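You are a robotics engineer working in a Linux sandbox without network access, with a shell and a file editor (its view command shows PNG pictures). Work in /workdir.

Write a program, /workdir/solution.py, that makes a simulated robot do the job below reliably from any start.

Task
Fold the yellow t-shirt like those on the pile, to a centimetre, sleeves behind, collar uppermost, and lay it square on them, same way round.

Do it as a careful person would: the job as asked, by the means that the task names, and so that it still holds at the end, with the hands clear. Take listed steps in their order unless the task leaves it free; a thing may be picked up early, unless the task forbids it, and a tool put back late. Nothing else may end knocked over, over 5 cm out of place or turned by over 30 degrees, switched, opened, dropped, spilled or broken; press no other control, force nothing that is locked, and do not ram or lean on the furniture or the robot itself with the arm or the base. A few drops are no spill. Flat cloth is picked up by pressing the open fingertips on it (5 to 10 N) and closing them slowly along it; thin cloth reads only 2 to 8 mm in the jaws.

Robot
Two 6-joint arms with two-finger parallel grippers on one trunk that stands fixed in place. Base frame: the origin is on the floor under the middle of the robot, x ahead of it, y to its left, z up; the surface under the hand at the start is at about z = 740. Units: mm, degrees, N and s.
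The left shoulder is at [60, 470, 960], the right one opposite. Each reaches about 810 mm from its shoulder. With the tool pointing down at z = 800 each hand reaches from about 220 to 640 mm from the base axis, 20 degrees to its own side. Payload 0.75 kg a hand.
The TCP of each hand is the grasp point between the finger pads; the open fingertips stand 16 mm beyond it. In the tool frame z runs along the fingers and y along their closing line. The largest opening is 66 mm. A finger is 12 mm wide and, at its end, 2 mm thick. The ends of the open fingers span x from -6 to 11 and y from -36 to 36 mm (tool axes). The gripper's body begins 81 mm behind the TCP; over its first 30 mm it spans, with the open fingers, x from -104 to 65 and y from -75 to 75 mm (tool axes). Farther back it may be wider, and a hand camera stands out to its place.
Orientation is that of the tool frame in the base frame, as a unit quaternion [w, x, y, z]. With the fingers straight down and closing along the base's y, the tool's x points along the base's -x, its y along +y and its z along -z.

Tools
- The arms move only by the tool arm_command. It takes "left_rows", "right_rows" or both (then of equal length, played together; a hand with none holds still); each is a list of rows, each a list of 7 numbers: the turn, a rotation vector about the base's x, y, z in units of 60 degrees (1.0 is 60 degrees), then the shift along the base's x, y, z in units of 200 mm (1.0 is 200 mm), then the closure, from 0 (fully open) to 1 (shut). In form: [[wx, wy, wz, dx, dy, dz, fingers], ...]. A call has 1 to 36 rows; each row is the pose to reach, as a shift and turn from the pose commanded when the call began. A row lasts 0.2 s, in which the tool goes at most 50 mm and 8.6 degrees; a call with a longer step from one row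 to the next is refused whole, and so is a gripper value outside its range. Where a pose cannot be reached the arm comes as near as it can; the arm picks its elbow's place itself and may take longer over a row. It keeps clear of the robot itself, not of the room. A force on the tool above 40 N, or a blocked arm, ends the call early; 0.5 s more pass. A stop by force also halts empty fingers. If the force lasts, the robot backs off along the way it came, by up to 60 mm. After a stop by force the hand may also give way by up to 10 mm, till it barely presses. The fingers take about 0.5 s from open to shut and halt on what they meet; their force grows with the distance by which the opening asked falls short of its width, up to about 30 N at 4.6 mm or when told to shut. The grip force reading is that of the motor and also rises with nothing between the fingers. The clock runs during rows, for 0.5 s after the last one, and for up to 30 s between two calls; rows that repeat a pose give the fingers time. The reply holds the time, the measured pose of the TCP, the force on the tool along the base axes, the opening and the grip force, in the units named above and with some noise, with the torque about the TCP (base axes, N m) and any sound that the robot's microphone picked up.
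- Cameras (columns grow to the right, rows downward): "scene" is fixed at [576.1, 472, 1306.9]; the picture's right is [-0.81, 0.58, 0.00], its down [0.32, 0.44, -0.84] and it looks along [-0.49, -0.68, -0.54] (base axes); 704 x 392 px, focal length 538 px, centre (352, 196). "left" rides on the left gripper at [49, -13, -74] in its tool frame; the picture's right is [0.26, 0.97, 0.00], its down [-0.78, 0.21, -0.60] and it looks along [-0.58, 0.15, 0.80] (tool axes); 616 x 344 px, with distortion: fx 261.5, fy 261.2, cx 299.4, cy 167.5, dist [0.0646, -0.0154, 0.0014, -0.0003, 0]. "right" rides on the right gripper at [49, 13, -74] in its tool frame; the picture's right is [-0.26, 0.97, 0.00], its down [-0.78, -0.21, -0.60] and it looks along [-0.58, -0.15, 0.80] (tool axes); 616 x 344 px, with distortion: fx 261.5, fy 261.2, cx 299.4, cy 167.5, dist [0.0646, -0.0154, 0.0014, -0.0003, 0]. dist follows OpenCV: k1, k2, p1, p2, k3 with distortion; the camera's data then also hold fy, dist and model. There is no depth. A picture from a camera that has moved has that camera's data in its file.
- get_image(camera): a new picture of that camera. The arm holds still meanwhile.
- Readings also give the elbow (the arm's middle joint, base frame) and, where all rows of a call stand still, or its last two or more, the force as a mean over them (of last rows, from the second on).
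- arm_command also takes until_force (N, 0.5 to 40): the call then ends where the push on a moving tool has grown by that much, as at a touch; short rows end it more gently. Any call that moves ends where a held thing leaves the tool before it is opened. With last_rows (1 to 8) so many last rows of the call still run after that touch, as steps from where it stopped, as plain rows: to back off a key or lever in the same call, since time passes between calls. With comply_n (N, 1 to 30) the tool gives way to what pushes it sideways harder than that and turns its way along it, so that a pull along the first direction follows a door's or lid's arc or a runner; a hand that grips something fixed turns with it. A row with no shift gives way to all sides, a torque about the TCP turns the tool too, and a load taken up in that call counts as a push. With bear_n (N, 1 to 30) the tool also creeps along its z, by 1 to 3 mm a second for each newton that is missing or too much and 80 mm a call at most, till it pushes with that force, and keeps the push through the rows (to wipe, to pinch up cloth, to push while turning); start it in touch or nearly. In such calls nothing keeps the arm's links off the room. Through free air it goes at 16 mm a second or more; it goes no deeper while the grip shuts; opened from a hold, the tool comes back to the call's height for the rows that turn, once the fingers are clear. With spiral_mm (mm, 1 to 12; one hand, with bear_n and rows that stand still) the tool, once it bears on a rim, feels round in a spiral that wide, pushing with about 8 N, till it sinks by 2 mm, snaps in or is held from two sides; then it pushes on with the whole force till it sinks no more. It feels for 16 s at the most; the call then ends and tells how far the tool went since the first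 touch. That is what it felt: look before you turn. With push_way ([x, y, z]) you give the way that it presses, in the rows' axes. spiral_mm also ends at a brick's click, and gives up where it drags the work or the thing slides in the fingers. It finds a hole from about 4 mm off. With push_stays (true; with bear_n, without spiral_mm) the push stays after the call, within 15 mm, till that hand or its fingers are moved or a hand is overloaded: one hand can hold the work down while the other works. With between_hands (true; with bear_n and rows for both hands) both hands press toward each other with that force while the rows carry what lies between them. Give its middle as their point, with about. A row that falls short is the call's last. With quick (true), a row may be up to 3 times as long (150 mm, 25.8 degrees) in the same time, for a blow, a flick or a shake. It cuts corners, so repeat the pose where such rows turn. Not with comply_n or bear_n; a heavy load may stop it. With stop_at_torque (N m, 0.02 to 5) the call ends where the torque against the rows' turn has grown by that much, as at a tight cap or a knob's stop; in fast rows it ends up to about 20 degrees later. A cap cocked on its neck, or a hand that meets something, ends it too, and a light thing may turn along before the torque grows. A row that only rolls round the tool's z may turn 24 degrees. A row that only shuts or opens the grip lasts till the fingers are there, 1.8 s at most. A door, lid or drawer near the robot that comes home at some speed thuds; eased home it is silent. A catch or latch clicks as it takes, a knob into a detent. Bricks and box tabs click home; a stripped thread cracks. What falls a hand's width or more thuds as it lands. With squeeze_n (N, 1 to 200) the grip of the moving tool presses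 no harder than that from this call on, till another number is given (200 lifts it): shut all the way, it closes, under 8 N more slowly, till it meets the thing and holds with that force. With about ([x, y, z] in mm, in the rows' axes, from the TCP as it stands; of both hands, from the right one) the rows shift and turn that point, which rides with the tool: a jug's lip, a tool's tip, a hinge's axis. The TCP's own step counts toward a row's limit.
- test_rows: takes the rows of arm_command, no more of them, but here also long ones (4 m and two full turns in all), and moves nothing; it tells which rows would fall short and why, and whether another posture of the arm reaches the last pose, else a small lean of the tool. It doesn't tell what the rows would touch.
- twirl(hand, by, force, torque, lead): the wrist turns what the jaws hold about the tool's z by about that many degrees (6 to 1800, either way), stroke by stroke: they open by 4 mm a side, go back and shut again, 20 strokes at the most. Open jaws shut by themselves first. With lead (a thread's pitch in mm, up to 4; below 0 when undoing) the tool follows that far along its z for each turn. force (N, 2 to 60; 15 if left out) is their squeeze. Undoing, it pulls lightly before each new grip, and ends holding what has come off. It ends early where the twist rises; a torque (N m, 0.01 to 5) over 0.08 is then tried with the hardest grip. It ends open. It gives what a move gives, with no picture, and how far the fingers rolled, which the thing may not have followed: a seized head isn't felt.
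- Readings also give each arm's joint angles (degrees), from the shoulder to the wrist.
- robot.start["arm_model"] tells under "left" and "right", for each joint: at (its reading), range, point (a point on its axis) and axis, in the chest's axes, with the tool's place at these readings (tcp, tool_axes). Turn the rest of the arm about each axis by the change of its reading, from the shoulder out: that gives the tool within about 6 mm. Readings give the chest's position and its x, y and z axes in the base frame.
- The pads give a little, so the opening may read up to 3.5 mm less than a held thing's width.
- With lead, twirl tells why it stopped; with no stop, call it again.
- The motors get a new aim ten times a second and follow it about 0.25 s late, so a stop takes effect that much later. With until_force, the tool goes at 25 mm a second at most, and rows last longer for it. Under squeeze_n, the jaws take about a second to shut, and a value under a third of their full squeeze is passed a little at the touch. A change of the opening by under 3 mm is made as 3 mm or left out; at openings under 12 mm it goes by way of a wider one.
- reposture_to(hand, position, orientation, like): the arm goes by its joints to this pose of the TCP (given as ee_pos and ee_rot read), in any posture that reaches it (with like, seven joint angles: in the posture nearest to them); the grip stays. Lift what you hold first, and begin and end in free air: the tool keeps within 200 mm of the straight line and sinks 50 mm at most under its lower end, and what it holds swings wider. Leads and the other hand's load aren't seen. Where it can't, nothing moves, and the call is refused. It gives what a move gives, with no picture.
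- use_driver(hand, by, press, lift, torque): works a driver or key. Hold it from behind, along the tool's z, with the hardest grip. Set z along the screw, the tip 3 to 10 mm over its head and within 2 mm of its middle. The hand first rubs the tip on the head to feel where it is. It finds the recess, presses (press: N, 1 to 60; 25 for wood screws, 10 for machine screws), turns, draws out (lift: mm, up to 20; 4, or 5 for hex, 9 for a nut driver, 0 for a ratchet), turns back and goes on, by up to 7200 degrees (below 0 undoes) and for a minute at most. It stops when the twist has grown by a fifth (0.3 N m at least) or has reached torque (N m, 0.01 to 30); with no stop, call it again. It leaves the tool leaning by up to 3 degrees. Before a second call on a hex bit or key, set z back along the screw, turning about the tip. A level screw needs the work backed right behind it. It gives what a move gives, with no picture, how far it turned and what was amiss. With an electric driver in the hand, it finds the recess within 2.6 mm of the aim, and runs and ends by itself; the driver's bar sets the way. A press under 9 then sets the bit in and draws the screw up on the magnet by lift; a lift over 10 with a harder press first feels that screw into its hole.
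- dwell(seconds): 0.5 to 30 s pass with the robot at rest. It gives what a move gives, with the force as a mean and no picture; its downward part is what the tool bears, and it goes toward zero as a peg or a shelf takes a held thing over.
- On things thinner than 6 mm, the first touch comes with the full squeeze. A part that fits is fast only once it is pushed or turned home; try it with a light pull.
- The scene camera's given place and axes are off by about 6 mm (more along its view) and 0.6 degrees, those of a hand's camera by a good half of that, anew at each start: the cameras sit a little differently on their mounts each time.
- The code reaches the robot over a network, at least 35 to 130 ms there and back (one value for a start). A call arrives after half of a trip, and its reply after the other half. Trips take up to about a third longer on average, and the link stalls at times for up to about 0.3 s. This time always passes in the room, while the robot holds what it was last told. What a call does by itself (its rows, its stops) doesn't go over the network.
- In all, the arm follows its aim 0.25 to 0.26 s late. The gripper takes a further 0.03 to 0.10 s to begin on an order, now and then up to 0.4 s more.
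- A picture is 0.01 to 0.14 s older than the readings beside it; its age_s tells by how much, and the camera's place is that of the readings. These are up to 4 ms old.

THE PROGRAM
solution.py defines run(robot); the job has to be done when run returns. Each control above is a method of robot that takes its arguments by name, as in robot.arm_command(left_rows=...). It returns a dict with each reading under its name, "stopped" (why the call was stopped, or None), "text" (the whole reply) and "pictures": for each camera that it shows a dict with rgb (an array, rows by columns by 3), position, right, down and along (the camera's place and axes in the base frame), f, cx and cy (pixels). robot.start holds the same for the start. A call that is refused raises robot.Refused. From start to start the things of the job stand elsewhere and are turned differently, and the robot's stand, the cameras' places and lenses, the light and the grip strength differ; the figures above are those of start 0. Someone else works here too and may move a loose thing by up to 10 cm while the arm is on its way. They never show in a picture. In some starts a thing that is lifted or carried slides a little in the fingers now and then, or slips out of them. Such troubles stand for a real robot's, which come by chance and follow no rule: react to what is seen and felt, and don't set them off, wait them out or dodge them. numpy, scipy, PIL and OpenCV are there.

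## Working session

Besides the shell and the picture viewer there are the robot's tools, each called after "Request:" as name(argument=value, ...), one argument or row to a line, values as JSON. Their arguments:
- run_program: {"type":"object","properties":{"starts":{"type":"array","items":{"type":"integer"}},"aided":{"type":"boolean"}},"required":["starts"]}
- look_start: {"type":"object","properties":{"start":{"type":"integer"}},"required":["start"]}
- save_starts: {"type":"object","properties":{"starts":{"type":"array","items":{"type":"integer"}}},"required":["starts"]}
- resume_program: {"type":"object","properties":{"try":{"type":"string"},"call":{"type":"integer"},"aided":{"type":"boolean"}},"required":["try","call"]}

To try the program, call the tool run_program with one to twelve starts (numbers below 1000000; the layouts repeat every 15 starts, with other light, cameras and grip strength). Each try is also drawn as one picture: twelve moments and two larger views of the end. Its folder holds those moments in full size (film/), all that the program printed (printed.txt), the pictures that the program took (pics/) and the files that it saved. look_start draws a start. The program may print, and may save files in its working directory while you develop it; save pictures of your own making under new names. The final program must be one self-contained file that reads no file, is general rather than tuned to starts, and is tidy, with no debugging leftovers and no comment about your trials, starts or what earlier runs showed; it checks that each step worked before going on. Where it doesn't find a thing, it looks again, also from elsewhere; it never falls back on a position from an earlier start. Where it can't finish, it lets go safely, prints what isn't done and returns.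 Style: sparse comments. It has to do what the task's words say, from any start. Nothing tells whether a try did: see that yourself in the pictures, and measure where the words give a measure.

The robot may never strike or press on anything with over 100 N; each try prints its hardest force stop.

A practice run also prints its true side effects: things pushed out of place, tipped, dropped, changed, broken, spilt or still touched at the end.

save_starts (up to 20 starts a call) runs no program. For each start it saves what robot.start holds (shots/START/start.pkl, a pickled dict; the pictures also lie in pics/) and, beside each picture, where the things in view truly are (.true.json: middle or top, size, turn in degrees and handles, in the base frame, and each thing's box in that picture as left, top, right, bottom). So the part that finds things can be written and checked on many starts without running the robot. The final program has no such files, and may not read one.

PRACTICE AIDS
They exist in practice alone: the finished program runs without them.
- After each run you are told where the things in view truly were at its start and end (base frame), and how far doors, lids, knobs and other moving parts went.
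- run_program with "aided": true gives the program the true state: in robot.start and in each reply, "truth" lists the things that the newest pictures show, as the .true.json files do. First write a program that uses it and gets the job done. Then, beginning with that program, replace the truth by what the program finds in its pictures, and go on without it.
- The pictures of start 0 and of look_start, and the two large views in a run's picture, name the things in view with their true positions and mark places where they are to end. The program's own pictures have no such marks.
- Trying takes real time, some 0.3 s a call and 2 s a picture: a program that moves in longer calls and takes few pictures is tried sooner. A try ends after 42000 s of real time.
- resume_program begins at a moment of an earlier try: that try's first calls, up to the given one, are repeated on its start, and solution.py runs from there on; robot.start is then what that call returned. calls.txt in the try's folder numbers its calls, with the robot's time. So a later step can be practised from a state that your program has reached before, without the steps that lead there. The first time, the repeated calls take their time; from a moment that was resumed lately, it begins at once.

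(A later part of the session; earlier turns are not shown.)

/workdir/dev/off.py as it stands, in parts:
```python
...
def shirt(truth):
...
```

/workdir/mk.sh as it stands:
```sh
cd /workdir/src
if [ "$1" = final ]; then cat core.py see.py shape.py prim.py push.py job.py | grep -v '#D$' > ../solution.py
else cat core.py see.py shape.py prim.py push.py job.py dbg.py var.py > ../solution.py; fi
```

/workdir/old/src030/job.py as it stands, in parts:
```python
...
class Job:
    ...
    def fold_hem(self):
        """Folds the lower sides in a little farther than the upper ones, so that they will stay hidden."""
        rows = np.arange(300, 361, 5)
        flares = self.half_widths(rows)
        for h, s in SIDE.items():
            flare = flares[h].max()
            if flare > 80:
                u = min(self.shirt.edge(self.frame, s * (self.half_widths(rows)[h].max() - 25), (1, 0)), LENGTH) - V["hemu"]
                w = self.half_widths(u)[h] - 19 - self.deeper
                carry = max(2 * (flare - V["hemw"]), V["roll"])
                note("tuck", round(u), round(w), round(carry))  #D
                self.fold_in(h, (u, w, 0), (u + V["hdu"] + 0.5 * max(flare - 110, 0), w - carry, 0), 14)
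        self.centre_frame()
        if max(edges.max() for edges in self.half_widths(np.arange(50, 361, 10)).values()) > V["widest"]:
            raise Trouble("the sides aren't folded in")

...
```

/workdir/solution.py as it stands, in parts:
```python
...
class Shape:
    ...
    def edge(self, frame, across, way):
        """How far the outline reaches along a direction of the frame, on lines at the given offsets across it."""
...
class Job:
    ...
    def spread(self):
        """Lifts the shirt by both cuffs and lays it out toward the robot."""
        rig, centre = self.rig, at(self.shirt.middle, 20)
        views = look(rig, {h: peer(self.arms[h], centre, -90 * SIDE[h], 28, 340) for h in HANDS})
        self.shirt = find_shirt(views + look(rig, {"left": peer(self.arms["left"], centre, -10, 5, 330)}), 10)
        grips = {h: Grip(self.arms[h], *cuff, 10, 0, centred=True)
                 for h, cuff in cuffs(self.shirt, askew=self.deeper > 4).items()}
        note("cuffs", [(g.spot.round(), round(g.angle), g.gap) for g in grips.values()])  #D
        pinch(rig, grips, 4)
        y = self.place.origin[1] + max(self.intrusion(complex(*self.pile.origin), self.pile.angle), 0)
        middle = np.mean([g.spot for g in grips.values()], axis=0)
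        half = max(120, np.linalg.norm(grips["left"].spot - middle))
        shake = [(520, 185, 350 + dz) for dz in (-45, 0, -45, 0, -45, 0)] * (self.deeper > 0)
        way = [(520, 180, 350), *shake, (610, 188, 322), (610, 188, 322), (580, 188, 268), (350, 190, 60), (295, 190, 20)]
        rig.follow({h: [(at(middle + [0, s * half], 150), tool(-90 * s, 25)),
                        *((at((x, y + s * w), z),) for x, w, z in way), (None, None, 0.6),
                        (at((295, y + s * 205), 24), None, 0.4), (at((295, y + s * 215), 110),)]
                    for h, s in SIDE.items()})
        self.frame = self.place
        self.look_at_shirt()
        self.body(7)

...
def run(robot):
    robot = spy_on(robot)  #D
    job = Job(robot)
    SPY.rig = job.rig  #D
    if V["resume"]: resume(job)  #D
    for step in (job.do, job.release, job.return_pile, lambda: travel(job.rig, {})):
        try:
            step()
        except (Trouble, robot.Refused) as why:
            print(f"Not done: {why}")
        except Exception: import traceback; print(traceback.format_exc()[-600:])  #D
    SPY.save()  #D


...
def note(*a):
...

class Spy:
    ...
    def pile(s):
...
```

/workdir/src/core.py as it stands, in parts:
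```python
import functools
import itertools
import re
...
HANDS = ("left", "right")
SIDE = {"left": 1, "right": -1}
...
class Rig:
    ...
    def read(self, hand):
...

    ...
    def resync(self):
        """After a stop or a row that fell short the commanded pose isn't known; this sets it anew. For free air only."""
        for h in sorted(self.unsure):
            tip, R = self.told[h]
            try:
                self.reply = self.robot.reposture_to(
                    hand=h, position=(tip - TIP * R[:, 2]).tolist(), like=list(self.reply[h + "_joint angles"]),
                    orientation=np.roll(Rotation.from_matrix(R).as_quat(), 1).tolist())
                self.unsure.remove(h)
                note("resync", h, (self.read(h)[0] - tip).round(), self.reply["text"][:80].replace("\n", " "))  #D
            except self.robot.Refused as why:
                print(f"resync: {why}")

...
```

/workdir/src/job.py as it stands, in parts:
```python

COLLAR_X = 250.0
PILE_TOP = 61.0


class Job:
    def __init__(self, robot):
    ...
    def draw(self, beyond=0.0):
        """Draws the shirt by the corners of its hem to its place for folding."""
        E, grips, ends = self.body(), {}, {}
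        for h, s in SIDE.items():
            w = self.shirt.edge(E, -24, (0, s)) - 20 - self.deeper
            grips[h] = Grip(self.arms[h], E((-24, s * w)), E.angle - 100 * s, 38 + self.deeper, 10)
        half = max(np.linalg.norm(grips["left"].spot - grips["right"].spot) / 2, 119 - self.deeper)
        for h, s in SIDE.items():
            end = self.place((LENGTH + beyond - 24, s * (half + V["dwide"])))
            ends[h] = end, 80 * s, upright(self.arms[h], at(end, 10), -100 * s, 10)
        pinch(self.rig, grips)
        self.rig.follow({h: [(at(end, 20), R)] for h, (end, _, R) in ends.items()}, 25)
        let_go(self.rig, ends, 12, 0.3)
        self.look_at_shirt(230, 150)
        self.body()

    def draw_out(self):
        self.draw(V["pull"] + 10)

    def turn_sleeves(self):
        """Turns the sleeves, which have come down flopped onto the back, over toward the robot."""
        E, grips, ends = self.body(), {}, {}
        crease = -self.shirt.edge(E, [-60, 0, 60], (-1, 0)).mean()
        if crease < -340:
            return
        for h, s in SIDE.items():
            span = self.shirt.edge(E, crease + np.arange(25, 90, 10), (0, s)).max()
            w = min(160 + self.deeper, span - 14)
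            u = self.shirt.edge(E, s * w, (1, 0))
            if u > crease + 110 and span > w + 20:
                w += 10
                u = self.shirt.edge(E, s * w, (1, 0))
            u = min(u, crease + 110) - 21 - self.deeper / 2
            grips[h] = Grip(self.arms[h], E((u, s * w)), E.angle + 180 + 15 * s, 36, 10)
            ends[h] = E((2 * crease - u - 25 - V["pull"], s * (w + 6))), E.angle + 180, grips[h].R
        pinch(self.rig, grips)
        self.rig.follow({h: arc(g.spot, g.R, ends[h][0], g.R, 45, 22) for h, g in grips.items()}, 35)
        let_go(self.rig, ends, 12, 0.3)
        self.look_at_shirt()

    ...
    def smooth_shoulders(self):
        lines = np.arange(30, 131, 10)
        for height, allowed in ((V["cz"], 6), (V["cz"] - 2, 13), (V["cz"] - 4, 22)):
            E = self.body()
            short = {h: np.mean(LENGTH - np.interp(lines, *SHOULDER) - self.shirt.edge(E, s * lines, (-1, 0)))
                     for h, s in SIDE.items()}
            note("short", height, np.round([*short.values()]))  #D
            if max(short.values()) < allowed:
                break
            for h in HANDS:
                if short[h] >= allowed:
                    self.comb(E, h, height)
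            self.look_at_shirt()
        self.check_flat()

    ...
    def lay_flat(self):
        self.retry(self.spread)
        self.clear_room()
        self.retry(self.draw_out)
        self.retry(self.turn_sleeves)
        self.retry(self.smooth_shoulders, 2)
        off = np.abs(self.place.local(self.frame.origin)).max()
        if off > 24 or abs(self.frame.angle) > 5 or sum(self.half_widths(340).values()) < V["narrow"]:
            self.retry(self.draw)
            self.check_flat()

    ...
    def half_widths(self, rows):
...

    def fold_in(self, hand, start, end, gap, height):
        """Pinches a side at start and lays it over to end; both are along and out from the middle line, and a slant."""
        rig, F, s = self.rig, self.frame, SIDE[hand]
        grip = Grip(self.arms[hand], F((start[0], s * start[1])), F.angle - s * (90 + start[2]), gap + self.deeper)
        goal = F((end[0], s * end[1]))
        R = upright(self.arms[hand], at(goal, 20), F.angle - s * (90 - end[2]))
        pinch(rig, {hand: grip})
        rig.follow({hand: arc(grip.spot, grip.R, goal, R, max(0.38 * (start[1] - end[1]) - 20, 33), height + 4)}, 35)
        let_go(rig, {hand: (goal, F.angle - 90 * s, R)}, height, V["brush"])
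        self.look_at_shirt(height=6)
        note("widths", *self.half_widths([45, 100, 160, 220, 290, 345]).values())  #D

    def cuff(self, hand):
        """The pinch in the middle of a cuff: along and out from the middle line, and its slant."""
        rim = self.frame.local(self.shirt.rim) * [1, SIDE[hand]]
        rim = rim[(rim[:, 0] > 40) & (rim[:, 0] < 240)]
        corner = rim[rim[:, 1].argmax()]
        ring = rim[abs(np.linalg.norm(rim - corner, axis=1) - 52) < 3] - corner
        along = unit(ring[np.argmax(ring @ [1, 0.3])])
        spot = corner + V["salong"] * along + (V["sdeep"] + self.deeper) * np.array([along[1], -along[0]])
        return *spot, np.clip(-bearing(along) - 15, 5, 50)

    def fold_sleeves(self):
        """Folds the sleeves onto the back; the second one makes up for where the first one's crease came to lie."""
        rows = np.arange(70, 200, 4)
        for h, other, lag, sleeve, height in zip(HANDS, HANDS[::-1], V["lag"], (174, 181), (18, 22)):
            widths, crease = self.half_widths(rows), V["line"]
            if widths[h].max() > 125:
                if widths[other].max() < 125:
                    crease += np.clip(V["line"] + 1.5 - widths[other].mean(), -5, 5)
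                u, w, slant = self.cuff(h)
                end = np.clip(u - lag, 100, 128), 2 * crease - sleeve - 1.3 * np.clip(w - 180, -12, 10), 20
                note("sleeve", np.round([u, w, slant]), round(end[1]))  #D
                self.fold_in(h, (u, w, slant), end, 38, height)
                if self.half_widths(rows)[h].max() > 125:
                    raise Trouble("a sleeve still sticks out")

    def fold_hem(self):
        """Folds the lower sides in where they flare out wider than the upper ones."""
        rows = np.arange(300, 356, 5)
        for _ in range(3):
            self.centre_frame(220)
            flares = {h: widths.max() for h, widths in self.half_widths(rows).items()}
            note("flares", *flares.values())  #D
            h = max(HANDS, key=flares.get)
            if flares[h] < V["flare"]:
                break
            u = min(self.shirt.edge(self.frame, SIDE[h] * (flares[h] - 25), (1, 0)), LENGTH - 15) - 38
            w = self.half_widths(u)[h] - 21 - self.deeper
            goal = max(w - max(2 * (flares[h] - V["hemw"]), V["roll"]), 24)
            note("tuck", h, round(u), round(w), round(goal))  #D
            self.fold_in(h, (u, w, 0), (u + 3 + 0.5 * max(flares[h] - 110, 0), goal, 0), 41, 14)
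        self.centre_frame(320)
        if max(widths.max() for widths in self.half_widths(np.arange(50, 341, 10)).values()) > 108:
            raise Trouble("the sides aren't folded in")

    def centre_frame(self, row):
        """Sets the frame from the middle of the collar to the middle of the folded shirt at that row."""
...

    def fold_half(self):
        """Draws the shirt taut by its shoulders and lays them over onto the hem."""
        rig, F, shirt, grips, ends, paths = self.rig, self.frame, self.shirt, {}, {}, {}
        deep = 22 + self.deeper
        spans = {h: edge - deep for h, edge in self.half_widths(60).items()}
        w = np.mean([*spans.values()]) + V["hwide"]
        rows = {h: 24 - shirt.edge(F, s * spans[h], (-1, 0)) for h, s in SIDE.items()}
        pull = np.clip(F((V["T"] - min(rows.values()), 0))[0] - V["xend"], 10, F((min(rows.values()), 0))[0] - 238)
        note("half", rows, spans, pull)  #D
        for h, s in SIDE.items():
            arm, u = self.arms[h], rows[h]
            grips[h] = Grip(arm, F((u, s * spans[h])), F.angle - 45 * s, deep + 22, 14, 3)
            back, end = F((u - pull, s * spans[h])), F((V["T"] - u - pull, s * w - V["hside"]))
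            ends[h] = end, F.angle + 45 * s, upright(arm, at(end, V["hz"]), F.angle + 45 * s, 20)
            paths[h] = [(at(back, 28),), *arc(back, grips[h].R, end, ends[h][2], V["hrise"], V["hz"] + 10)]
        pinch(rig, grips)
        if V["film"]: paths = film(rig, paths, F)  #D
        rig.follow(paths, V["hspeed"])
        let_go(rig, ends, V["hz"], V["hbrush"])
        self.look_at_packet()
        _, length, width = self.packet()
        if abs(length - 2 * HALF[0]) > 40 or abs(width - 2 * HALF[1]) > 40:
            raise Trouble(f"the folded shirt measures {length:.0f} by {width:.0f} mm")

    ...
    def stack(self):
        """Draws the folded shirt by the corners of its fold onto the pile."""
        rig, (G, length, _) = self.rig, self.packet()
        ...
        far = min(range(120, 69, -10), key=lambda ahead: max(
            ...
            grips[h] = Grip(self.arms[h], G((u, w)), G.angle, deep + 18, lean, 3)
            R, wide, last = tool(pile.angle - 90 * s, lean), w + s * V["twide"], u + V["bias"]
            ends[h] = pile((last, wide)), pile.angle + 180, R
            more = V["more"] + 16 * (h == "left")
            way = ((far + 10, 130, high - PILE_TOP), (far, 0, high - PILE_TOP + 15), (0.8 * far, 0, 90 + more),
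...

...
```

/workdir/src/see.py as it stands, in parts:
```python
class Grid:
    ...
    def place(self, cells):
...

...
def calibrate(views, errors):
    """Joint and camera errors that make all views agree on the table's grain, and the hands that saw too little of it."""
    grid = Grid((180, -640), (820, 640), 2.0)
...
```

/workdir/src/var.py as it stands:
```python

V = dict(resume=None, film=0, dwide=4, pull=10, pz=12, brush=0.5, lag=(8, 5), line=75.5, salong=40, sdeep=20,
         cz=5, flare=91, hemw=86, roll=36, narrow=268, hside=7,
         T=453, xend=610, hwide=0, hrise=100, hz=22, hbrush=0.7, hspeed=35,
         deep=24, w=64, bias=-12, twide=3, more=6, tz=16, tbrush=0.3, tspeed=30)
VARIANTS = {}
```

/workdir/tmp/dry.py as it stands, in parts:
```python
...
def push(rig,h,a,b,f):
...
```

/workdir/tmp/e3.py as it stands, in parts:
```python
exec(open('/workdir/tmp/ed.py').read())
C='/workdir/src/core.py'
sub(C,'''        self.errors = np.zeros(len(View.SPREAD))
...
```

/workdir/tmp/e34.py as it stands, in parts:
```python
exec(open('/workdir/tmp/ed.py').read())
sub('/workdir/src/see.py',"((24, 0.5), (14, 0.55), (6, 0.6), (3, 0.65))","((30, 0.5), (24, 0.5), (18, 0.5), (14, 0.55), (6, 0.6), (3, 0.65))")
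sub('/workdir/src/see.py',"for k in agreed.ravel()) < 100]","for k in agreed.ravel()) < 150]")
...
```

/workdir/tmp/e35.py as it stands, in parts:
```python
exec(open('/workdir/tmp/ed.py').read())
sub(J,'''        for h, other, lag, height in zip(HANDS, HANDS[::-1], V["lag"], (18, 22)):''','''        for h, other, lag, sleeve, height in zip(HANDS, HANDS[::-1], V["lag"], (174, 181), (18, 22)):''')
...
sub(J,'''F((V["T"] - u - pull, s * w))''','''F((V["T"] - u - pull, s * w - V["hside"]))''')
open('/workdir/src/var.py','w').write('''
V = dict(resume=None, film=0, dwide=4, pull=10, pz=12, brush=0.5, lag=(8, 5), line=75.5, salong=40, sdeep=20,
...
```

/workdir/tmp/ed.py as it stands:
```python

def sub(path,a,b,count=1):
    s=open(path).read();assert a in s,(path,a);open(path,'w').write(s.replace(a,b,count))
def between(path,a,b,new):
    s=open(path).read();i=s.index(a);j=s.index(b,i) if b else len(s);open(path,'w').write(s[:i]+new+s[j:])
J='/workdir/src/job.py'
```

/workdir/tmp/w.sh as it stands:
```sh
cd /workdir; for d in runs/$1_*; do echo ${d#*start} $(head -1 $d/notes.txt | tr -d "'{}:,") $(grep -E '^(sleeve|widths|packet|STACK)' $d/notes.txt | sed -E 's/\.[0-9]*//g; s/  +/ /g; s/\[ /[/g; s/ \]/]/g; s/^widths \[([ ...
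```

```bash
cd /workdir; python - <<'E'
exec(open('/workdir/tmp/ed.py').read())
P='/workdir/src/push.py'
sub(P,'V["pz"]','12')
sub(J,'''COLLAR_X = 250.0
PILE_TOP = 61.0
''','''COLLAR_X = 250.0
PILE_TOP = 61.0
# Half the width to which the sides are folded; they swell to the pile's width when the shirt is doubled over.
CREASE = 78.0
''')
sub(J,'half + V["dwide"]','half + 4')
sub(J,'self.draw(V["pull"] + 10)','self.draw(beyond=20)')
sub(J,'2 * crease - u - 25 - V["pull"]','2 * crease - u - 35')
sub(J,'((V["cz"], 6), (V["cz"] - 2, 13), (V["cz"] - 4, 22))','((5, 6), (3, 13), (1, 22))')
sub(J,'V["narrow"]','268')
sub(J,'V["brush"]','0.5')
sub(J,'V["salong"]','40')
sub(J,'V["sdeep"]','20')
sub(J,'V["lag"]','(8, 5)')
sub(J,'rows), V["line"]','rows), CREASE')
sub(J,'V["line"] + 1.5','CREASE + 1.5')
between(J,'''        for _ in range(3):
            self.centre_frame(220)''','''            u = min(self.shirt.edge(self.frame, SIDE[h] * (flares''','''        for widest in (166, 174, 180):
            self.centre_frame(220)
            widths = self.half_widths(rows)
            h = max(HANDS, key=lambda hand: widths[hand].max())
            flare = widths[h].max()
            note("flares", *(w.max() for w in widths.values()), sum(widths.values()).max())  #D
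            if flare < CREASE + 13 and sum(widths.values()).max() < widest:
                break
''')
sub(J,'(flares[h] - 25)','(flare - 25)')
sub(J,'max(2 * (flares[h] - V["hemw"]), V["roll"])','max(2 * (flare - CREASE - 8), 36)')
sub(J,'max(flares[h] - 110, 0)','max(flare - 110, 0)')
sub(J,'''        w = np.mean([*spans.values()]) + V["hwide"]
''','''        w = np.mean([*spans.values()])
''')
sub(J,'''        pull = np.clip(F((V["T"] - min(rows.values()), 0))[0] - V["xend"], 10, F((min(rows.values()), 0))[0] - 238)
''','''        first = min(rows.values())
        pull = np.clip(F((MIRROR - first, 0))[0] - 610, 10, F((first, 0))[0] - 238)
''')
sub(J,'''CREASE = 78.0
''','''CREASE = 78.0
# A pinch at u from the collar is laid at MIRROR - u, which allows for the cloth that the fold takes up and drags along.
MIRROR = 453.0
''')
sub(J,'V["T"]','MIRROR');sub(J,'V["hside"]','7')
s=open(J).read()
for k,v in dict(hz=22,hrise=100,hspeed=35,hbrush=0.7,deep=24,w=64,twide=3,tz=16,tbrush=0.3,tspeed=30).items():
    s=s.replace('V["%s"]'%k,str(v))
s=s.replace('u + V["bias"]','u - 12').replace('more = V["more"] + 16 * (h == "left")','more = 22 if h == "left" else 6').replace('100, 22 + 10)','100, 32)')
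open(J,'w').write(s)
open('/workdir/src/var.py','w').write('\n\nV = dict(resume=None, film=0)\nVARIANTS = {}\n')
E
grep -n 'V\[' src/job.py src/push.py src/prim.py src/core.py; cp solution.py tmp/dev035.py; sh mk.sh final; awk 'length>120{print FILENAME": "FNR": "length}' solution.py; python -m pyflakes solution.py 2>&1 | head; sed -n '/def fold_hem/,/def look_at_packet/p' solution.py; cat tmp/dry.py
```

```text
src/job.py:404:        if V["film"]: paths = film(rig, paths, F)  #D
src/job.py:446:        if V["film"] > 1: paths = film(rig, paths, pile)  #D
src/job.py:486:    if V["resume"]: resume(job)  #D
solution.py: 221: 121
solution.py: 356: 122
solution.py: 993: 122
python3.13: No module named pyflakes
    def fold_hem(self):
        """Folds the lower sides in where they flare out wider than the upper ones."""
        rows = np.arange(300, 356, 5)
        for widest in (166, 174, 180):
            self.centre_frame(220)
            widths = self.half_widths(rows)
            h = max(HANDS, key=lambda hand: widths[hand].max())
            flare = widths[h].max()
            if flare < CREASE + 13 and sum(widths.values()).max() < widest:
                break
            u = min(self.shirt.edge(self.frame, SIDE[h] * (flare - 25), (1, 0)), LENGTH - 15) - 38
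            w = self.half_widths(u)[h] - 21 - self.deeper
            goal = max(w - max(2 * (flare - CREASE - 8), 36), 24)
            self.fold_in(h, (u, w, 0), (u + 3 + 0.5 * max(flare - 110, 0), goal, 0), 41, 14)
        self.centre_frame(320)
        if max(widths.max() for widths in self.half_widths(np.arange(50, 341, 10)).values()) > 108:
            raise Trouble("the sides aren't folded in")

    def centre_frame(self, row):
        """Sets the frame from the middle of the collar to the middle of the folded shirt at that row."""
        F, widths = self.frame, self.half_widths([row - 20, row, row + 15])
        collar = -np.mean([self.shirt.edge(F, s * np.arange(20, 56, 3), (-1, 0)).max() for s in (1, -1)])
        neck = self.shirt.fit(COLLAR, Frame(F((collar, 0)), F.angle))[0].origin
        self.frame = Frame(neck, bearing(F((row, np.mean(widths["left"] - widths["right"]) / 2)) - neck))

    def fold_half(self):
        """Draws the shirt taut by its shoulders and lays them over onto the hem."""
        rig, F, shirt, grips, ends, paths = self.rig, self.frame, self.shirt, {}, {}, {}
        deep = 22 + self.deeper
        spans = {h: edge - deep for h, edge in self.half_widths(60).items()}
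        w = np.mean([*spans.values()])
        rows = {h: 24 - shirt.edge(F, s * spans[h], (-1, 0)) for h, s in SIDE.items()}
        first = min(rows.values())
        pull = np.clip(F((MIRROR - first, 0))[0] - 610, 10, F((first, 0))[0] - 238)
        for h, s in SIDE.items():
            arm, u = self.arms[h], rows[h]
            grips[h] = Grip(arm, F((u, s * spans[h])), F.angle - 45 * s, deep + 22, 14, 3)
            back, end = F((u - pull, s * spans[h])), F((MIRROR - u - pull, s * w - 7))
            ends[h] = end, F.angle + 45 * s, upright(arm, at(end, 22), F.angle + 45 * s, 20)
            paths[h] = [(at(back, 28),), *arc(back, grips[h].R, end, ends[h][2], 100, 32)]
        pinch(rig, grips)
        rig.follow(paths, 35)
        let_go(rig, ends, 22, 0.7)
        self.look_at_packet()
        _, length, width = self.packet()
        if abs(length - 2 * HALF[0]) > 40 or abs(width - 2 * HALF[1]) > 40:
            raise Trouble(f"the folded shirt measures {length:.0f} by {width:.0f} mm")

    def look_at_packet(self):
import sys,os,pickle,inspect,numpy as np;sys.path[:0]=['/workdir','/workdir/dev']
P=pickle.load(open('/workdir/tmp/piles.pkl','rb'))
import solution as S
from mock import Mock
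os.chdir('/workdir/tmp')
CENTRES={0:(336,7),1:(391,152),2:(317,79),3:(419,7),4:(433,-40),5:(381,-4),6:(433,173),7:(352,-69),8:(403,-7),9:(350,28),10:(425,-96),11:(390,34),12:(314,-13),13:(367,-86),14:(343,-44)}
BASKETS={0:(565,305),1:(625,430),2:(560,440),3:(550,290),4:(610,250),5:(555,320),6:(645,440),7:(570,270),8:(550,320),9:(575,385),10:(575,190),11:(610,250),12:(550,310),13:(585,270),14:(600,255)}
EDGE={1:225,5:215,6:262,10:240};END={1:-510,2:-490,6:-520,9:-540}
S.calibrate=lambda v,e:(e,[])
sym=lambda h:np.vstack([np.array(h,float),np.array(h,float)[::-1]*[1,-1]])
heap=np.array([(8,112),(-68,80),(-62,55),(-125,-30),(-20,-100),(0,-118),(40,-98),(78,-80),(52,60)],float)
flat=sym([(12,0),(0,47),(40,115),(95,222),(165,187),(162,144),(385,144),(385,0)]);strip=sym([(12,0),(0,47),(20,76),(385,76),(385,0)])
flare=sym([(12,0),(0,47),(25,78),(220,80),(385,104),(385,0)]);flop=sym([(135,0),(130,210),(160,220),(200,144),(385,144),(385,0)]);unflop=sym([(95,0),(80,210),(165,187),(162,144),(385,144),(385,0)])
folded=sym([(90,0),(94,47),(79,73),(62,86),(-70,80),(-89,69),(-95,0)])
W={};cut=flat.copy();cut[6:10:3,1]*=0.55
def carve(views,h,c):
    if c=='yellow':return np.float32(S.MAP.draw(W['pile'](folded) if W['shirt'] is None else W['shirt']))
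    if c=='blue':return np.float32(S.MAP.draw(W['pile'](folded)))
    x,y=np.moveaxis(S.MAP.xy,-1,0);b=BASKETS[W['lay']]
    if c=='tinted':return np.float32((x>b[0])&(y>b[1])|(x<EDGE.get(W['lay'],195))|(y<END.get(W['lay'],-600)))
    return np.zeros(S.MAP.shape,np.float32)
S.carve=carve
pinch0,push0,travel0=S.pinch,S.push,S.travel
def pinch(rig,grips,*a):
    pinch0(rig,grips,*a);st=inspect.stack();names=[f.function for f in st];job=st[1].frame.f_locals['self'];F=job.place
    if 'spread' in names:W['shirt']=F(flop-[80,0])
    elif 'draw_out' in names:W['shirt']=F(flop+[20,0])
    elif 'turn_sleeves' in names:W['shirt']=F(unflop)
    elif 'fold_corners' in names:W['shirt']=F(np.vstack([cut[:8],flat[8:]]) if 'left' in grips else cut)
    elif 'fold_sleeves' in names:W['shirt']=F(np.vstack([flare[:6],flat[8:]]) if 'left' in grips else flare)
    elif 'fold_hem' in names:W['shirt']=F(np.vstack([strip[:5],flare[6:]]) if 'left' in grips else strip)
    elif 'fold_half' in names:W['shirt']=F(folded*[1.0,1]+[285,0])
    elif 'stack' in names:W['shirt']=None
def travel(rig,g):
    st=inspect.stack()
    if st[1].function=='comb':W['shirt']=st[1].frame.f_locals['self'].place(flat)
    travel0(rig,g)
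def push(rig,h,a,b,f):
    push0(rig,h,a,b,f);p=complex(*W['pile'].origin);t=W['pile'].angle;side=round((f-t)/90)*90;half=90 if side%180 else 99.5
    for u in np.linspace(0,1,40):
        l=(a+u*(b-a)-p)/S.spin(t+side);pen=max(l.real+half,0);o=l.imag+3;ah=pen/(1+(o/60)**2);p+=ah*S.spin(t+side);t-=np.degrees(o*ah/60**2)
    W['pile']=S.Frame((p.real,p.imag),t);print(' %s:%s(%d,%d,%d)'%(inspect.stack()[2].function[:5],h[0],p.real,p.imag,t),end='')
S.pinch,S.push,S.travel=pinch,push,travel
for k in map(int,sys.argv[1:]):
    print('==',k,P[k%15]);open('notes.txt','w');lay=W['lay']=k%15;S.which=lambda:k
    W['pile']=S.Frame(P[lay][:2],P[lay][2]);W['shirt']=S.Frame(CENTRES[lay],20)(heap+[15,0])
    m=Mock(lay,S);S.VARIANTS.clear();S.run(m);print(' t=%d'%m.st['t'])
```

```bash
cd /workdir; python - <<'E'
exec(open('/workdir/tmp/ed.py').read())
sub('/workdir/src/core.py','"""After a stop or a row that fell short the commanded pose isn\'t known; this sets it anew. For free air only."""','"""Sets the commanded pose anew, as it isn\'t known after a stop or a row that fell short. For free air only."""')
sub('/workdir/src/see.py','"""Joint and camera errors that make all views agree on the table\'s grain, and the hands that saw too little of it."""','"""Joint and camera errors that make all views agree on the table\'s grain, and the hands that saw little of it."""')
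sub(J,'''        way = [(520, 180, 350), *shake, (610, 188, 322), (610, 188, 322), (580, 188, 268), (350, 190, 60), (295, 190, 20)]
''','''        way = [(520, 180, 350), *shake, *[(610, 188, 322)] * 2, (580, 188, 268), (350, 190, 60), (295, 190, 20)]
''')
sub(J,'''        except (Trouble, robot.Refused) as why:
            print(f"Not done: {why}")
''','''        except (Trouble, robot.Refused, ValueError) as why:
            print(f"Not done: {why}")
''')
sub('/workdir/src/core.py','import functools\n','''"""Folds the yellow t-shirt and lays it on the pile.

The shirt is spread face down, its sleeves and sides are folded onto its back, and its shoulders are laid over onto
the hem. The pile is slid aside for room, then into reach of both hands, and at the end back to its place.
Lengths are in mm and angles in degrees; heights are counted from the table.
"""
import functools
''')
E
sh mk.sh final; awk 'length>120{print FILENAME": "FNR": "length}' solution.py; wc -l solution.py; grep -nE 'note\(|SPY|V\[' solution.py; sh mk.sh; python tmp/dry.py 1 7; mkdir -p old/src036; cp src/*.py old/src036/
```

```text
1261 solution.py
== 1 (544, -160, 12)
 clear:r(559,-228,9) clear:r(566,-325,2) fetch:r(554,-284,29) fetch:r(499,-194,22) fetch:r(504,-205,26) fetch:r(498,-193,27)The shirt on the pile measures 186 by 167 mm; it is 1 mm off the pile's middle and turned by 0 degrees.
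Not done: it isn't within a centimetre of the others' size
 retur:r(551,-171,13) t=291
== 7 (444, -279, 27)
 clear:r(439,-265,12) clear:r(427,-345,-19) fetch:r(431,-328,-9) fetch:r(421,-236,24)The shirt on the pile measures 186 by 168 mm; it is 0 mm off the pile's middle and turned by 0 degrees.
Not done: it isn't within a centimetre of the others' size
 retur:r(436,-271,22) t=266
```

Request:
run_program(
  starts=[186,187,188,189,190,191,192,193,194,195,196,197],
  aided=false,
)

```text
start 186: the program ran to its end; ended at 378 s after 203 calls; force stops 0; side effects: none; picture: runs/036_start186/film.png
truly, at the start (base frame, mm): small yellow t-shirt middle [433.0, 173.0, 763.0], its own corners (two of the hem, then the upper outer ends) [[346.0, 148.0, 742.0], [419.0, 94.0, 755.0], [494.0, 89.0, 751.0], [392.0, 272.0, 741.0]], the middle of its top edge [542.0, 146.0, 754.0], 24% lying open; folded small t-shirt middle [506.0, -248.0, 791.0], turned -62.0 degrees; folded small t-shirt middle [503.0, -245.0, 770.0], turned -61.0 degrees; folded small t-shirt middle [501.0, -251.0, 750.0], turned -64.0 degrees
truly, at the end (base frame, mm): small yellow t-shirt middle [486.0, -256.0, 813.0], its own corners (two of the hem, then the upper outer ends) [[531.0, -188.0, 807.0], [558.0, -275.0, 812.0], [500.0, -253.0, 806.0], [539.0, -252.0, 821.0]], the middle of its top edge [582.0, -204.0, 803.0], 33% lying open; folded small t-shirt middle [500.0, -254.0, 791.0], turned -64.0 degrees; folded small t-shirt middle [498.0, -255.0, 770.0], turned -66.0 degrees; folded small t-shirt middle [497.0, -256.0, 750.0], turned -67.0 degrees
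The shirt on the pile measures 201 by 183 mm; it is 4 mm off the pile's middle and turned by 1 degrees.

start 187: the program ran to its end; ended at 354 s after 192 calls; force stops 0; side effects: none; picture: runs/036_start187/film.png
truly, at the start (base frame, mm): small yellow t-shirt middle [352.0, -69.0, 763.0], its own corners (two of the hem, then the upper outer ends) [[262.0, -82.0, 742.0], [328.0, -146.0, 755.0], [401.0, -161.0, 751.0], [324.0, 35.0, 741.0]], the middle of its top edge [457.0, -110.0, 754.0], 24% lying open; folded small t-shirt middle [444.0, -279.0, 791.0], turned -63.0 degrees; folded small t-shirt middle [441.0, -275.0, 770.0], turned -62.0 degrees; folded small t-shirt middle [439.0, -281.0, 750.0], turned -64.0 degrees
truly, at the end (base frame, mm): small yellow t-shirt middle [442.0, -277.0, 812.0], its own corners (two of the hem, then the upper outer ends) [[482.0, -189.0, 805.0], [521.0, -278.0, 810.0], [469.0, -228.0, 808.0], [499.0, -290.0, 816.0]], the middle of its top edge [535.0, -234.0, 803.0], 30% lying open; folded small t-shirt middle [448.0, -272.0, 791.0], turned -65.0 degrees; folded small t-shirt middle [449.0, -270.0, 770.0], turned -66.0 degrees; folded small t-shirt middle [447.0, -271.0, 750.0], turned -66.0 degrees
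The shirt on the pile measures 196 by 179 mm; it is 2 mm off the pile's middle and turned by 4 degrees.

start 188: the program ran to its end; ended at 363 s after 192 calls; force stops 0; side effects: none; picture: runs/036_start188/film.png
truly, at the start (base frame, mm): small yellow t-shirt middle [403.0, -7.0, 763.0], its own corners (two of the hem, then the upper outer ends) [[312.0, -12.0, 742.0], [371.0, -82.0, 755.0], [443.0, -103.0, 751.0], [384.0, 99.0, 741.0]], the middle of its top edge [503.0, -58.0, 754.0], 24% lying open; folded small t-shirt middle [436.0, -234.0, 791.0], turned -99.0 degrees; folded small t-shirt middle [437.0, -229.0, 770.0], turned -97.0 degrees; folded small t-shirt middle [430.0, -234.0, 750.0], turned -100.0 degrees
truly, at the end (base frame, mm): small yellow t-shirt middle [437.0, -244.0, 813.0], its own corners (two of the hem, then the upper outer ends) [[503.0, -216.0, 810.0], [496.0, -257.0, 811.0], [420.0, -285.0, 810.0], [481.0, -274.0, 815.0]], the middle of its top edge [543.0, -260.0, 802.0], 31% lying open; folded small t-shirt middle [445.0, -242.0, 791.0], turned -94.0 degrees; folded small t-shirt middle [442.0, -243.0, 770.0], turned -93.0 degrees; folded small t-shirt middle [438.0, -242.0, 750.0], turned -93.0 degrees
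The shirt on the pile measures 200 by 172 mm; it is 5 mm off the pile's middle and turned by 5 degrees.

start 189: the program ran to its end; ended at 379 s after 201 calls; force stops 0; side effects: none; picture: runs/036_start189/film.png
truly, at the start (base frame, mm): small yellow t-shirt middle [350.0, 28.0, 763.0], its own corners (two of the hem, then the upper outer ends) [[259.0, 19.0, 742.0], [322.0, -47.0, 755.0], [395.0, -65.0, 751.0], [327.0, 133.0, 741.0]], the middle of its top edge [453.0, -17.0, 754.0], 24% lying open; folded small t-shirt middle [341.0, -170.0, 791.0], turned -106.0 degrees; folded small t-shirt middle [341.0, -166.0, 770.0], turned -105.0 degrees; folded small t-shirt middle [334.0, -170.0, 750.0], turned -107.0 degrees
truly, at the end (base frame, mm): small yellow t-shirt middle [343.0, -178.0, 814.0], its own corners (two of the hem, then the upper outer ends) [[427.0, -159.0, 808.0], [384.0, -222.0, 807.0], [374.0, -170.0, 805.0], [379.0, -228.0, 823.0]], the middle of its top edge [446.0, -179.0, 800.0], 29% lying open; folded small t-shirt middle [345.0, -173.0, 791.0], turned -98.0 degrees; folded small t-shirt middle [343.0, -175.0, 770.0], turned -97.0 degrees; folded small t-shirt middle [342.0, -175.0, 750.0], turned -99.0 degrees
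The shirt on the pile measures 194 by 166 mm; it is 6 mm off the pile's middle and turned by 2 degrees.
Not done: it isn't within a centimetre of the others' size

start 190: the program ran to its end; ended at 334 s after 181 calls; force stops 0; side effects: none; picture: runs/036_start190/film.png
truly, at the start (base frame, mm): small yellow t-shirt middle [425.0, -96.0, 763.0], its own corners (two of the hem, then the upper outer ends) [[334.0, -102.0, 742.0], [394.0, -171.0, 755.0], [466.0, -192.0, 751.0], [406.0, 9.0, 741.0]], the middle of its top edge [525.0, -146.0, 754.0], 24% lying open; folded small t-shirt middle [504.0, -377.0, 791.0], turned -88.0 degrees; folded small t-shirt middle [505.0, -371.0, 770.0], turned -87.0 degrees; folded small t-shirt middle [500.0, -379.0, 750.0], turned -90.0 degrees
truly, at the end (base frame, mm): small yellow t-shirt middle [492.0, -381.0, 814.0], its own corners (two of the hem, then the upper outer ends) [[544.0, -329.0, 806.0], [539.0, -396.0, 810.0], [487.0, -421.0, 810.0], [545.0, -401.0, 825.0]], the middle of its top edge [601.0, -373.0, 802.0], 30% lying open; folded small t-shirt middle [503.0, -377.0, 791.0], turned -83.0 degrees; folded small t-shirt middle [505.0, -373.0, 770.0], turned -83.0 degrees; folded small t-shirt middle [499.0, -374.0, 750.0], turned -84.0 degrees
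The shirt on the pile measures 202 by 165 mm; it is 2 mm off the pile's middle and turned by 2 degrees.
Not done: it isn't within a centimetre of the others' size

start 191: the program ran to its end; ended at 337 s after 181 calls; force stops 0; side effects: none; picture: runs/036_start191/film.png
truly, at the start (base frame, mm): small yellow t-shirt middle [390.0, 34.0, 763.0], its own corners (two of the hem, then the upper outer ends) [[299.0, 42.0, 742.0], [348.0, -35.0, 755.0], [416.0, -67.0, 751.0], [387.0, 141.0, 741.0]], the middle of its top edge [482.0, -31.0, 754.0], 24% lying open; folded small t-shirt middle [472.0, -287.0, 791.0], turned -59.0 degrees; folded small t-shirt middle [468.0, -286.0, 770.0], turned -58.0 degrees; folded small t-shirt middle [467.0, -293.0, 750.0], turned -61.0 degrees
truly, at the end (base frame, mm): small yellow t-shirt middle [462.0, -290.0, 812.0], its own corners (two of the hem, then the upper outer ends) [[510.0, -242.0, 809.0], [545.0, -305.0, 815.0], [484.0, -267.0, 806.0], [511.0, -298.0, 810.0]], the middle of its top edge [558.0, -245.0, 803.0], 32% lying open; folded small t-shirt middle [473.0, -287.0, 791.0], turned -65.0 degrees; folded small t-shirt middle [475.0, -285.0, 770.0], turned -66.0 degrees; folded small t-shirt middle [473.0, -287.0, 750.0], turned -66.0 degrees
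The shirt on the pile measures 198 by 180 mm; it is 2 mm off the pile's middle and turned by 1 degrees.

start 192: the program ran to its end; ended at 311 s after 167 calls; force stops 0; side effects: none; picture: runs/036_start192/film.png
truly, at the start (base frame, mm): small yellow t-shirt middle [314.0, -13.0, 763.0], its own corners (two of the hem, then the upper outer ends) [[234.0, -56.0, 742.0], [318.0, -94.0, 755.0], [392.0, -82.0, 751.0], [252.0, 75.0, 741.0]], the middle of its top edge [426.0, -15.0, 754.0], 24% lying open; folded small t-shirt middle [366.0, -243.0, 791.0], turned -87.0 degrees; folded small t-shirt middle [367.0, -236.0, 770.0], turned -86.0 degrees; shallow washing basket middle [670.0, 445.0, 767.0], turned -84.0 degrees
truly, at the end (base frame, mm): small yellow t-shirt middle [358.0, -237.0, 813.0], its own corners (two of the hem, then the upper outer ends) [[421.0, -187.0, 807.0], [414.0, -249.0, 806.0], [395.0, -185.0, 809.0], [414.0, -265.0, 820.0]], the middle of its top edge [462.0, -222.0, 802.0], 29% lying open; folded small t-shirt middle [365.0, -231.0, 791.0], turned -79.0 degrees; folded small t-shirt middle [366.0, -226.0, 770.0], turned -78.0 degrees; folded small t-shirt middle [362.0, -229.0, 750.0], turned -81.0 degrees
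The shirt on the pile measures 200 by 163 mm; it is 3 mm off the pile's middle and turned by 2 degrees.
Not done: it isn't within a centimetre of the others' size

start 193: the program ran to its end; ended at 367 s after 200 calls; force stops 0; side effects: none; picture: runs/036_start193/film.png
truly, at the start (base frame, mm): small yellow t-shirt middle [367.0, -86.0, 763.0], its own corners (two of the hem, then the upper outer ends) [[276.0, -89.0, 742.0], [334.0, -160.0, 755.0], [406.0, -183.0, 751.0], [352.0, 20.0, 741.0]], the middle of its top edge [467.0, -139.0, 754.0], 24% lying open; folded small t-shirt middle [457.0, -324.0, 791.0], turned -121.0 degrees; folded small t-shirt middle [455.0, -320.0, 770.0], turned -120.0 degrees; folded small t-shirt middle [446.0, -320.0, 750.0], turned -123.0 degrees
truly, at the end (base frame, mm): small yellow t-shirt middle [408.0, -310.0, 813.0], its own corners (two of the hem, then the upper outer ends) [[487.0, -268.0, 807.0], [463.0, -335.0, 810.0], [438.0, -301.0, 806.0], [444.0, -362.0, 817.0]], the middle of its top edge [512.0, -318.0, 804.0], 29% lying open; folded small t-shirt middle [421.0, -305.0, 791.0], turned -94.0 degrees; folded small t-shirt middle [424.0, -307.0, 770.0], turned -93.0 degrees; folded small t-shirt middle [421.0, -304.0, 750.0], turned -95.0 degrees
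The shirt on the pile measures 170 by 166 mm; it is 14 mm off the pile's middle and turned by 3 degrees.
Not done: it isn't within a centimetre of the others' size
Not done: the pile can't be made out

start 194: the program ran to its end; ended at 347 s after 185 calls; force stops 0; side effects: none; picture: runs/036_start194/film.png
truly, at the start (base frame, mm): small yellow t-shirt middle [343.0, -44.0, 763.0], its own corners (two of the hem, then the upper outer ends) [[254.0, -27.0, 742.0], [295.0, -109.0, 755.0], [359.0, -147.0, 751.0], [352.0, 63.0, 741.0]], the middle of its top edge [428.0, -118.0, 754.0], 24% lying open; folded small t-shirt middle [353.0, -411.0, 791.0], turned -90.0 degrees; folded small t-shirt middle [354.0, -406.0, 770.0], turned -89.0 degrees; folded small t-shirt middle [349.0, -412.0, 750.0], turned -92.0 degrees
truly, at the end (base frame, mm): small yellow t-shirt middle [345.0, -412.0, 814.0], its own corners (two of the hem, then the upper outer ends) [[425.0, -369.0, 809.0], [412.0, -455.0, 810.0], [336.0, -434.0, 805.0], [390.0, -442.0, 822.0]], the middle of its top edge [446.0, -407.0, 803.0], 30% lying open; folded small t-shirt middle [353.0, -411.0, 791.0], turned -87.0 degrees; folded small t-shirt middle [354.0, -404.0, 770.0], turned -86.0 degrees; folded small t-shirt middle [350.0, -406.0, 750.0], turned -87.0 degrees
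The shirt on the pile measures 197 by 176 mm; it is 3 mm off the pile's middle and turned by 3 degrees.

start 195: the program ran to its end; ended at 312 s after 173 calls; force stops 0; side effects: none; picture: runs/036_start195/film.png
truly, at the start (base frame, mm): small yellow t-shirt middle [336.0, 7.0, 763.0], its own corners (two of the hem, then the upper outer ends) [[245.0, 19.0, 742.0], [291.0, -60.0, 755.0], [357.0, -94.0, 751.0], [338.0, 114.0, 741.0]], the middle of its top edge [425.0, -61.0, 754.0], 24% lying open; folded small t-shirt middle [333.0, -369.0, 791.0], turned -93.0 degrees; folded small t-shirt middle [334.0, -365.0, 770.0], turned -92.0 degrees; folded small t-shirt middle [328.0, -370.0, 750.0], turned -94.0 degrees
truly, at the end (base frame, mm): small yellow t-shirt middle [326.0, -379.0, 814.0], its own corners (two of the hem, then the upper outer ends) [[410.0, -346.0, 808.0], [377.0, -426.0, 809.0], [321.0, -384.0, 806.0], [371.0, -408.0, 823.0]], the middle of its top edge [429.0, -393.0, 803.0], 30% lying open; folded small t-shirt middle [341.0, -371.0, 791.0], turned -94.0 degrees; folded small t-shirt middle [343.0, -367.0, 770.0], turned -93.0 degrees; folded small t-shirt middle [338.0, -367.0, 750.0], turned -95.0 degrees
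The shirt on the pile measures 195 by 172 mm; it is 9 mm off the pile's middle and turned by 1 degrees.

start 196: the program ran to its end; ended at 370 s after 187 calls; force stops 0; side effects: none; picture: runs/036_start196/film.png
truly, at the start (base frame, mm): small yellow t-shirt middle [391.0, 152.0, 763.0], its own corners (two of the hem, then the upper outer ends) [[305.0, 124.0, 742.0], [381.0, 72.0, 755.0], [456.0, 70.0, 751.0], [347.0, 250.0, 741.0]], the middle of its top edge [501.0, 129.0, 754.0], 24% lying open; folded small t-shirt middle [544.0, -160.0, 791.0], turned -78.0 degrees; folded small t-shirt middle [544.0, -151.0, 770.0], turned -77.0 degrees; folded small t-shirt middle [540.0, -159.0, 750.0], turned -80.0 degrees
truly, at the end (base frame, mm): small yellow t-shirt middle [553.0, -159.0, 814.0], its own corners (two of the hem, then the upper outer ends) [[610.0, -90.0, 807.0], [621.0, -174.0, 805.0], [563.0, -181.0, 806.0], [606.0, -165.0, 825.0]], the middle of its top edge [641.0, -128.0, 794.0], 29% lying open; folded small t-shirt middle [538.0, -157.0, 791.0], turned -73.0 degrees; folded small t-shirt middle [537.0, -151.0, 770.0], turned -68.0 degrees; folded small t-shirt middle [532.0, -155.0, 750.0], turned -71.0 degrees
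The shirt on the pile measures 189 by 168 mm; it is 4 mm off the pile's middle and turned by 0 degrees.
Not done: it isn't within a centimetre of the others' size

start 197: the program ran to its end; ended at 379 s after 203 calls; force stops 0; side effects: none; picture: runs/036_start197/film.png
truly, at the start (base frame, mm): small yellow t-shirt middle [317.0, 79.0, 763.0], its own corners (two of the hem, then the upper outer ends) [[234.0, 42.0, 742.0], [315.0, -1.0, 755.0], [390.0, 5.0, 751.0], [262.0, 172.0, 741.0]], the middle of its top edge [429.0, 68.0, 754.0], 24% lying open; folded small t-shirt middle [425.0, -164.0, 791.0], turned -88.0 degrees; folded small t-shirt middle [426.0, -157.0, 770.0], turned -87.0 degrees; folded small t-shirt middle [421.0, -165.0, 750.0], turned -90.0 degrees
truly, at the end (base frame, mm): small yellow t-shirt middle [421.0, -161.0, 815.0], its own corners (two of the hem, then the upper outer ends) [[491.0, -89.0, 806.0], [489.0, -173.0, 806.0], [421.0, -173.0, 806.0], [474.0, -185.0, 827.0]], the middle of its top edge [520.0, -142.0, 801.0], 28% lying open; folded small t-shirt middle [423.0, -164.0, 791.0], turned -78.0 degrees; folded small t-shirt middle [420.0, -161.0, 770.0], turned -78.0 degrees; folded small t-shirt middle [417.0, -164.0, 750.0], turned -80.0 degrees
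The shirt on the pile measures 192 by 158 mm; it is 8 mm off the pile's middle and turned by 0 degrees.
Not done: it isn't within a centimetre of the others' size
```

```bash
cd /workdir; sh tmp/w.sh 036; for d in runs/036_*; do echo ${d#*start} $(grep -E '^flares' $d/notes.txt | tr '\n' ';'); done; python tmp/show.py 6 1.3 STACK $(cd runs; ls -d 036_*)
```

```text
186 s [125 183 15] -22 (84 79 79 82 85 86) s [123 181 26] -26 (80 79 78 82 85 86|75 78 78 81 90 95) (76 75 75 82 88 92|79 82 80 79 73 63) P198x178 P198x177 S201x183
187 s [124 178 16] -15 (75 76 77 80 84 83) s [128 184 25] -26 (69 72 75 80 84 83|84 83 82 81 121 136) (74 77 81 88 96 100|77 78 76 73 70 57) P193x175 P192x175 S196x179
188 s [121 183 16] -23 (82 81 79 78 79 109) s [119 175 18] -18 (76 75 75 78 79 109|81 80 81 77 107 125) (79 77 76 78 78 110|78 80 80 77 74 67) (79 79 79 80 78 76|77 78 80 77 76 70) P198x170 P197x172 S200x172
189 s [125 185 17] -24 (85 83 80 82 86 87) s [130 173 25] -22 (81 80 80 82 86 87|77 76 73 73 91 107) (78 78 78 83 91 94|77 80 75 66 57 45) P189x157 S194x166
190 s [126 181 16] -19 (84 79 79 80 82 83) s [117 182 26] -27 (82 79 77 80 80 81|75 74 76 77 116 112) (78 75 80 85 92 95|81 78 77 72 67 58) P196x167 P194x167 S202x165
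191 s [121 184 15] -23 (81 80 76 79 92 123) s [126 176 18] -18 (79 78 76 79 92 123|84 83 79 80 81 82) (80 80 79 78 74 67|83 81 78 80 83 86) P196x179 S198x180
192 s [123 180 9] -18 (76 79 79 84 90 89) s [131 188 27] -36 (70 75 79 84 88 89|68 76 74 77 81 86) (76 79 77 82 85 86|64 73 72 68 57 53) P188x154 P188x153 S200x163
193 s [126 187 18] -27 (80 80 77 79 81 80) s [121 175 17] -18 (74 76 75 79 80 80|80 76 76 76 108 125) (73 77 76 83 88 92|80 78 77 72 68 60) P193x170 P193x169 S170x166
194 s [128 181 21] -20 (82 82 79 82 86 86) s [126 178 18] -25 (80 81 79 82 86 86|75 76 77 74 90 98) (80 80 79 86 91 95|76 78 75 70 59 45) P188x169 P186x169 S197x176
195 s [125 173 5] -9 (83 83 82 87 89 93) s [123 187 21] -40 (79 81 82 87 89 93|77 77 73 73 104 122) (81 81 79 86 89 93|77 79 75 73 66 57) P194x165 P194x164 S195x172
196 s [126 178 15] -15 (82 82 79 80 82 82) s [123 184 25] -32 (76 80 78 80 82 82|77 75 79 77 86 89) (80 80 78 80 82 82|76 79 77 69 57 55) P190x160 P192x159 S189x168
197 s [122 182 14] -21 (75 73 77 79 83 83) s [128 183 24] -23 (69 69 75 79 81 83|80 78 78 78 86 88) (77 74 75 74 75 75|72 75 78 77 73 75) P190x165 P190x164 S192x158
186 flares 85.5 97.5 182.0;flares 89.5 73.5 159.5;
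187 flares 81.5 142.5 222.5;flares 88.0 76.5 163.5;
188 flares 109.0 130.5 233.0;flares 110.5 73.0 178.0;flares 78.0 75.5 153.5;
189 flares 79.0 120.0 198.5;flares 81.5 68.0 147.0;
190 flares 81.5 136.0 217.0;flares 84.5 72.5 155.5;
191 flares 123.0 84.0 205.5;flares 73.5 84.5 157.5;
192 flares 78.5 104.5 180.0;flares 75.5 69.5 142.5;
193 flares 79.5 137.0 215.5;flares 85.5 73.5 156.0;
194 flares 80.0 113.0 191.0;flares 81.5 65.0 145.5;
195 flares 79.5 139.5 218.0;flares 82.0 75.0 154.0;
196 flares 78.0 96.0 174.0;flares 75.0 67.0 142.0;
197 flares 79.0 97.5 176.0;flares 78.5 73.0 151.0;
```

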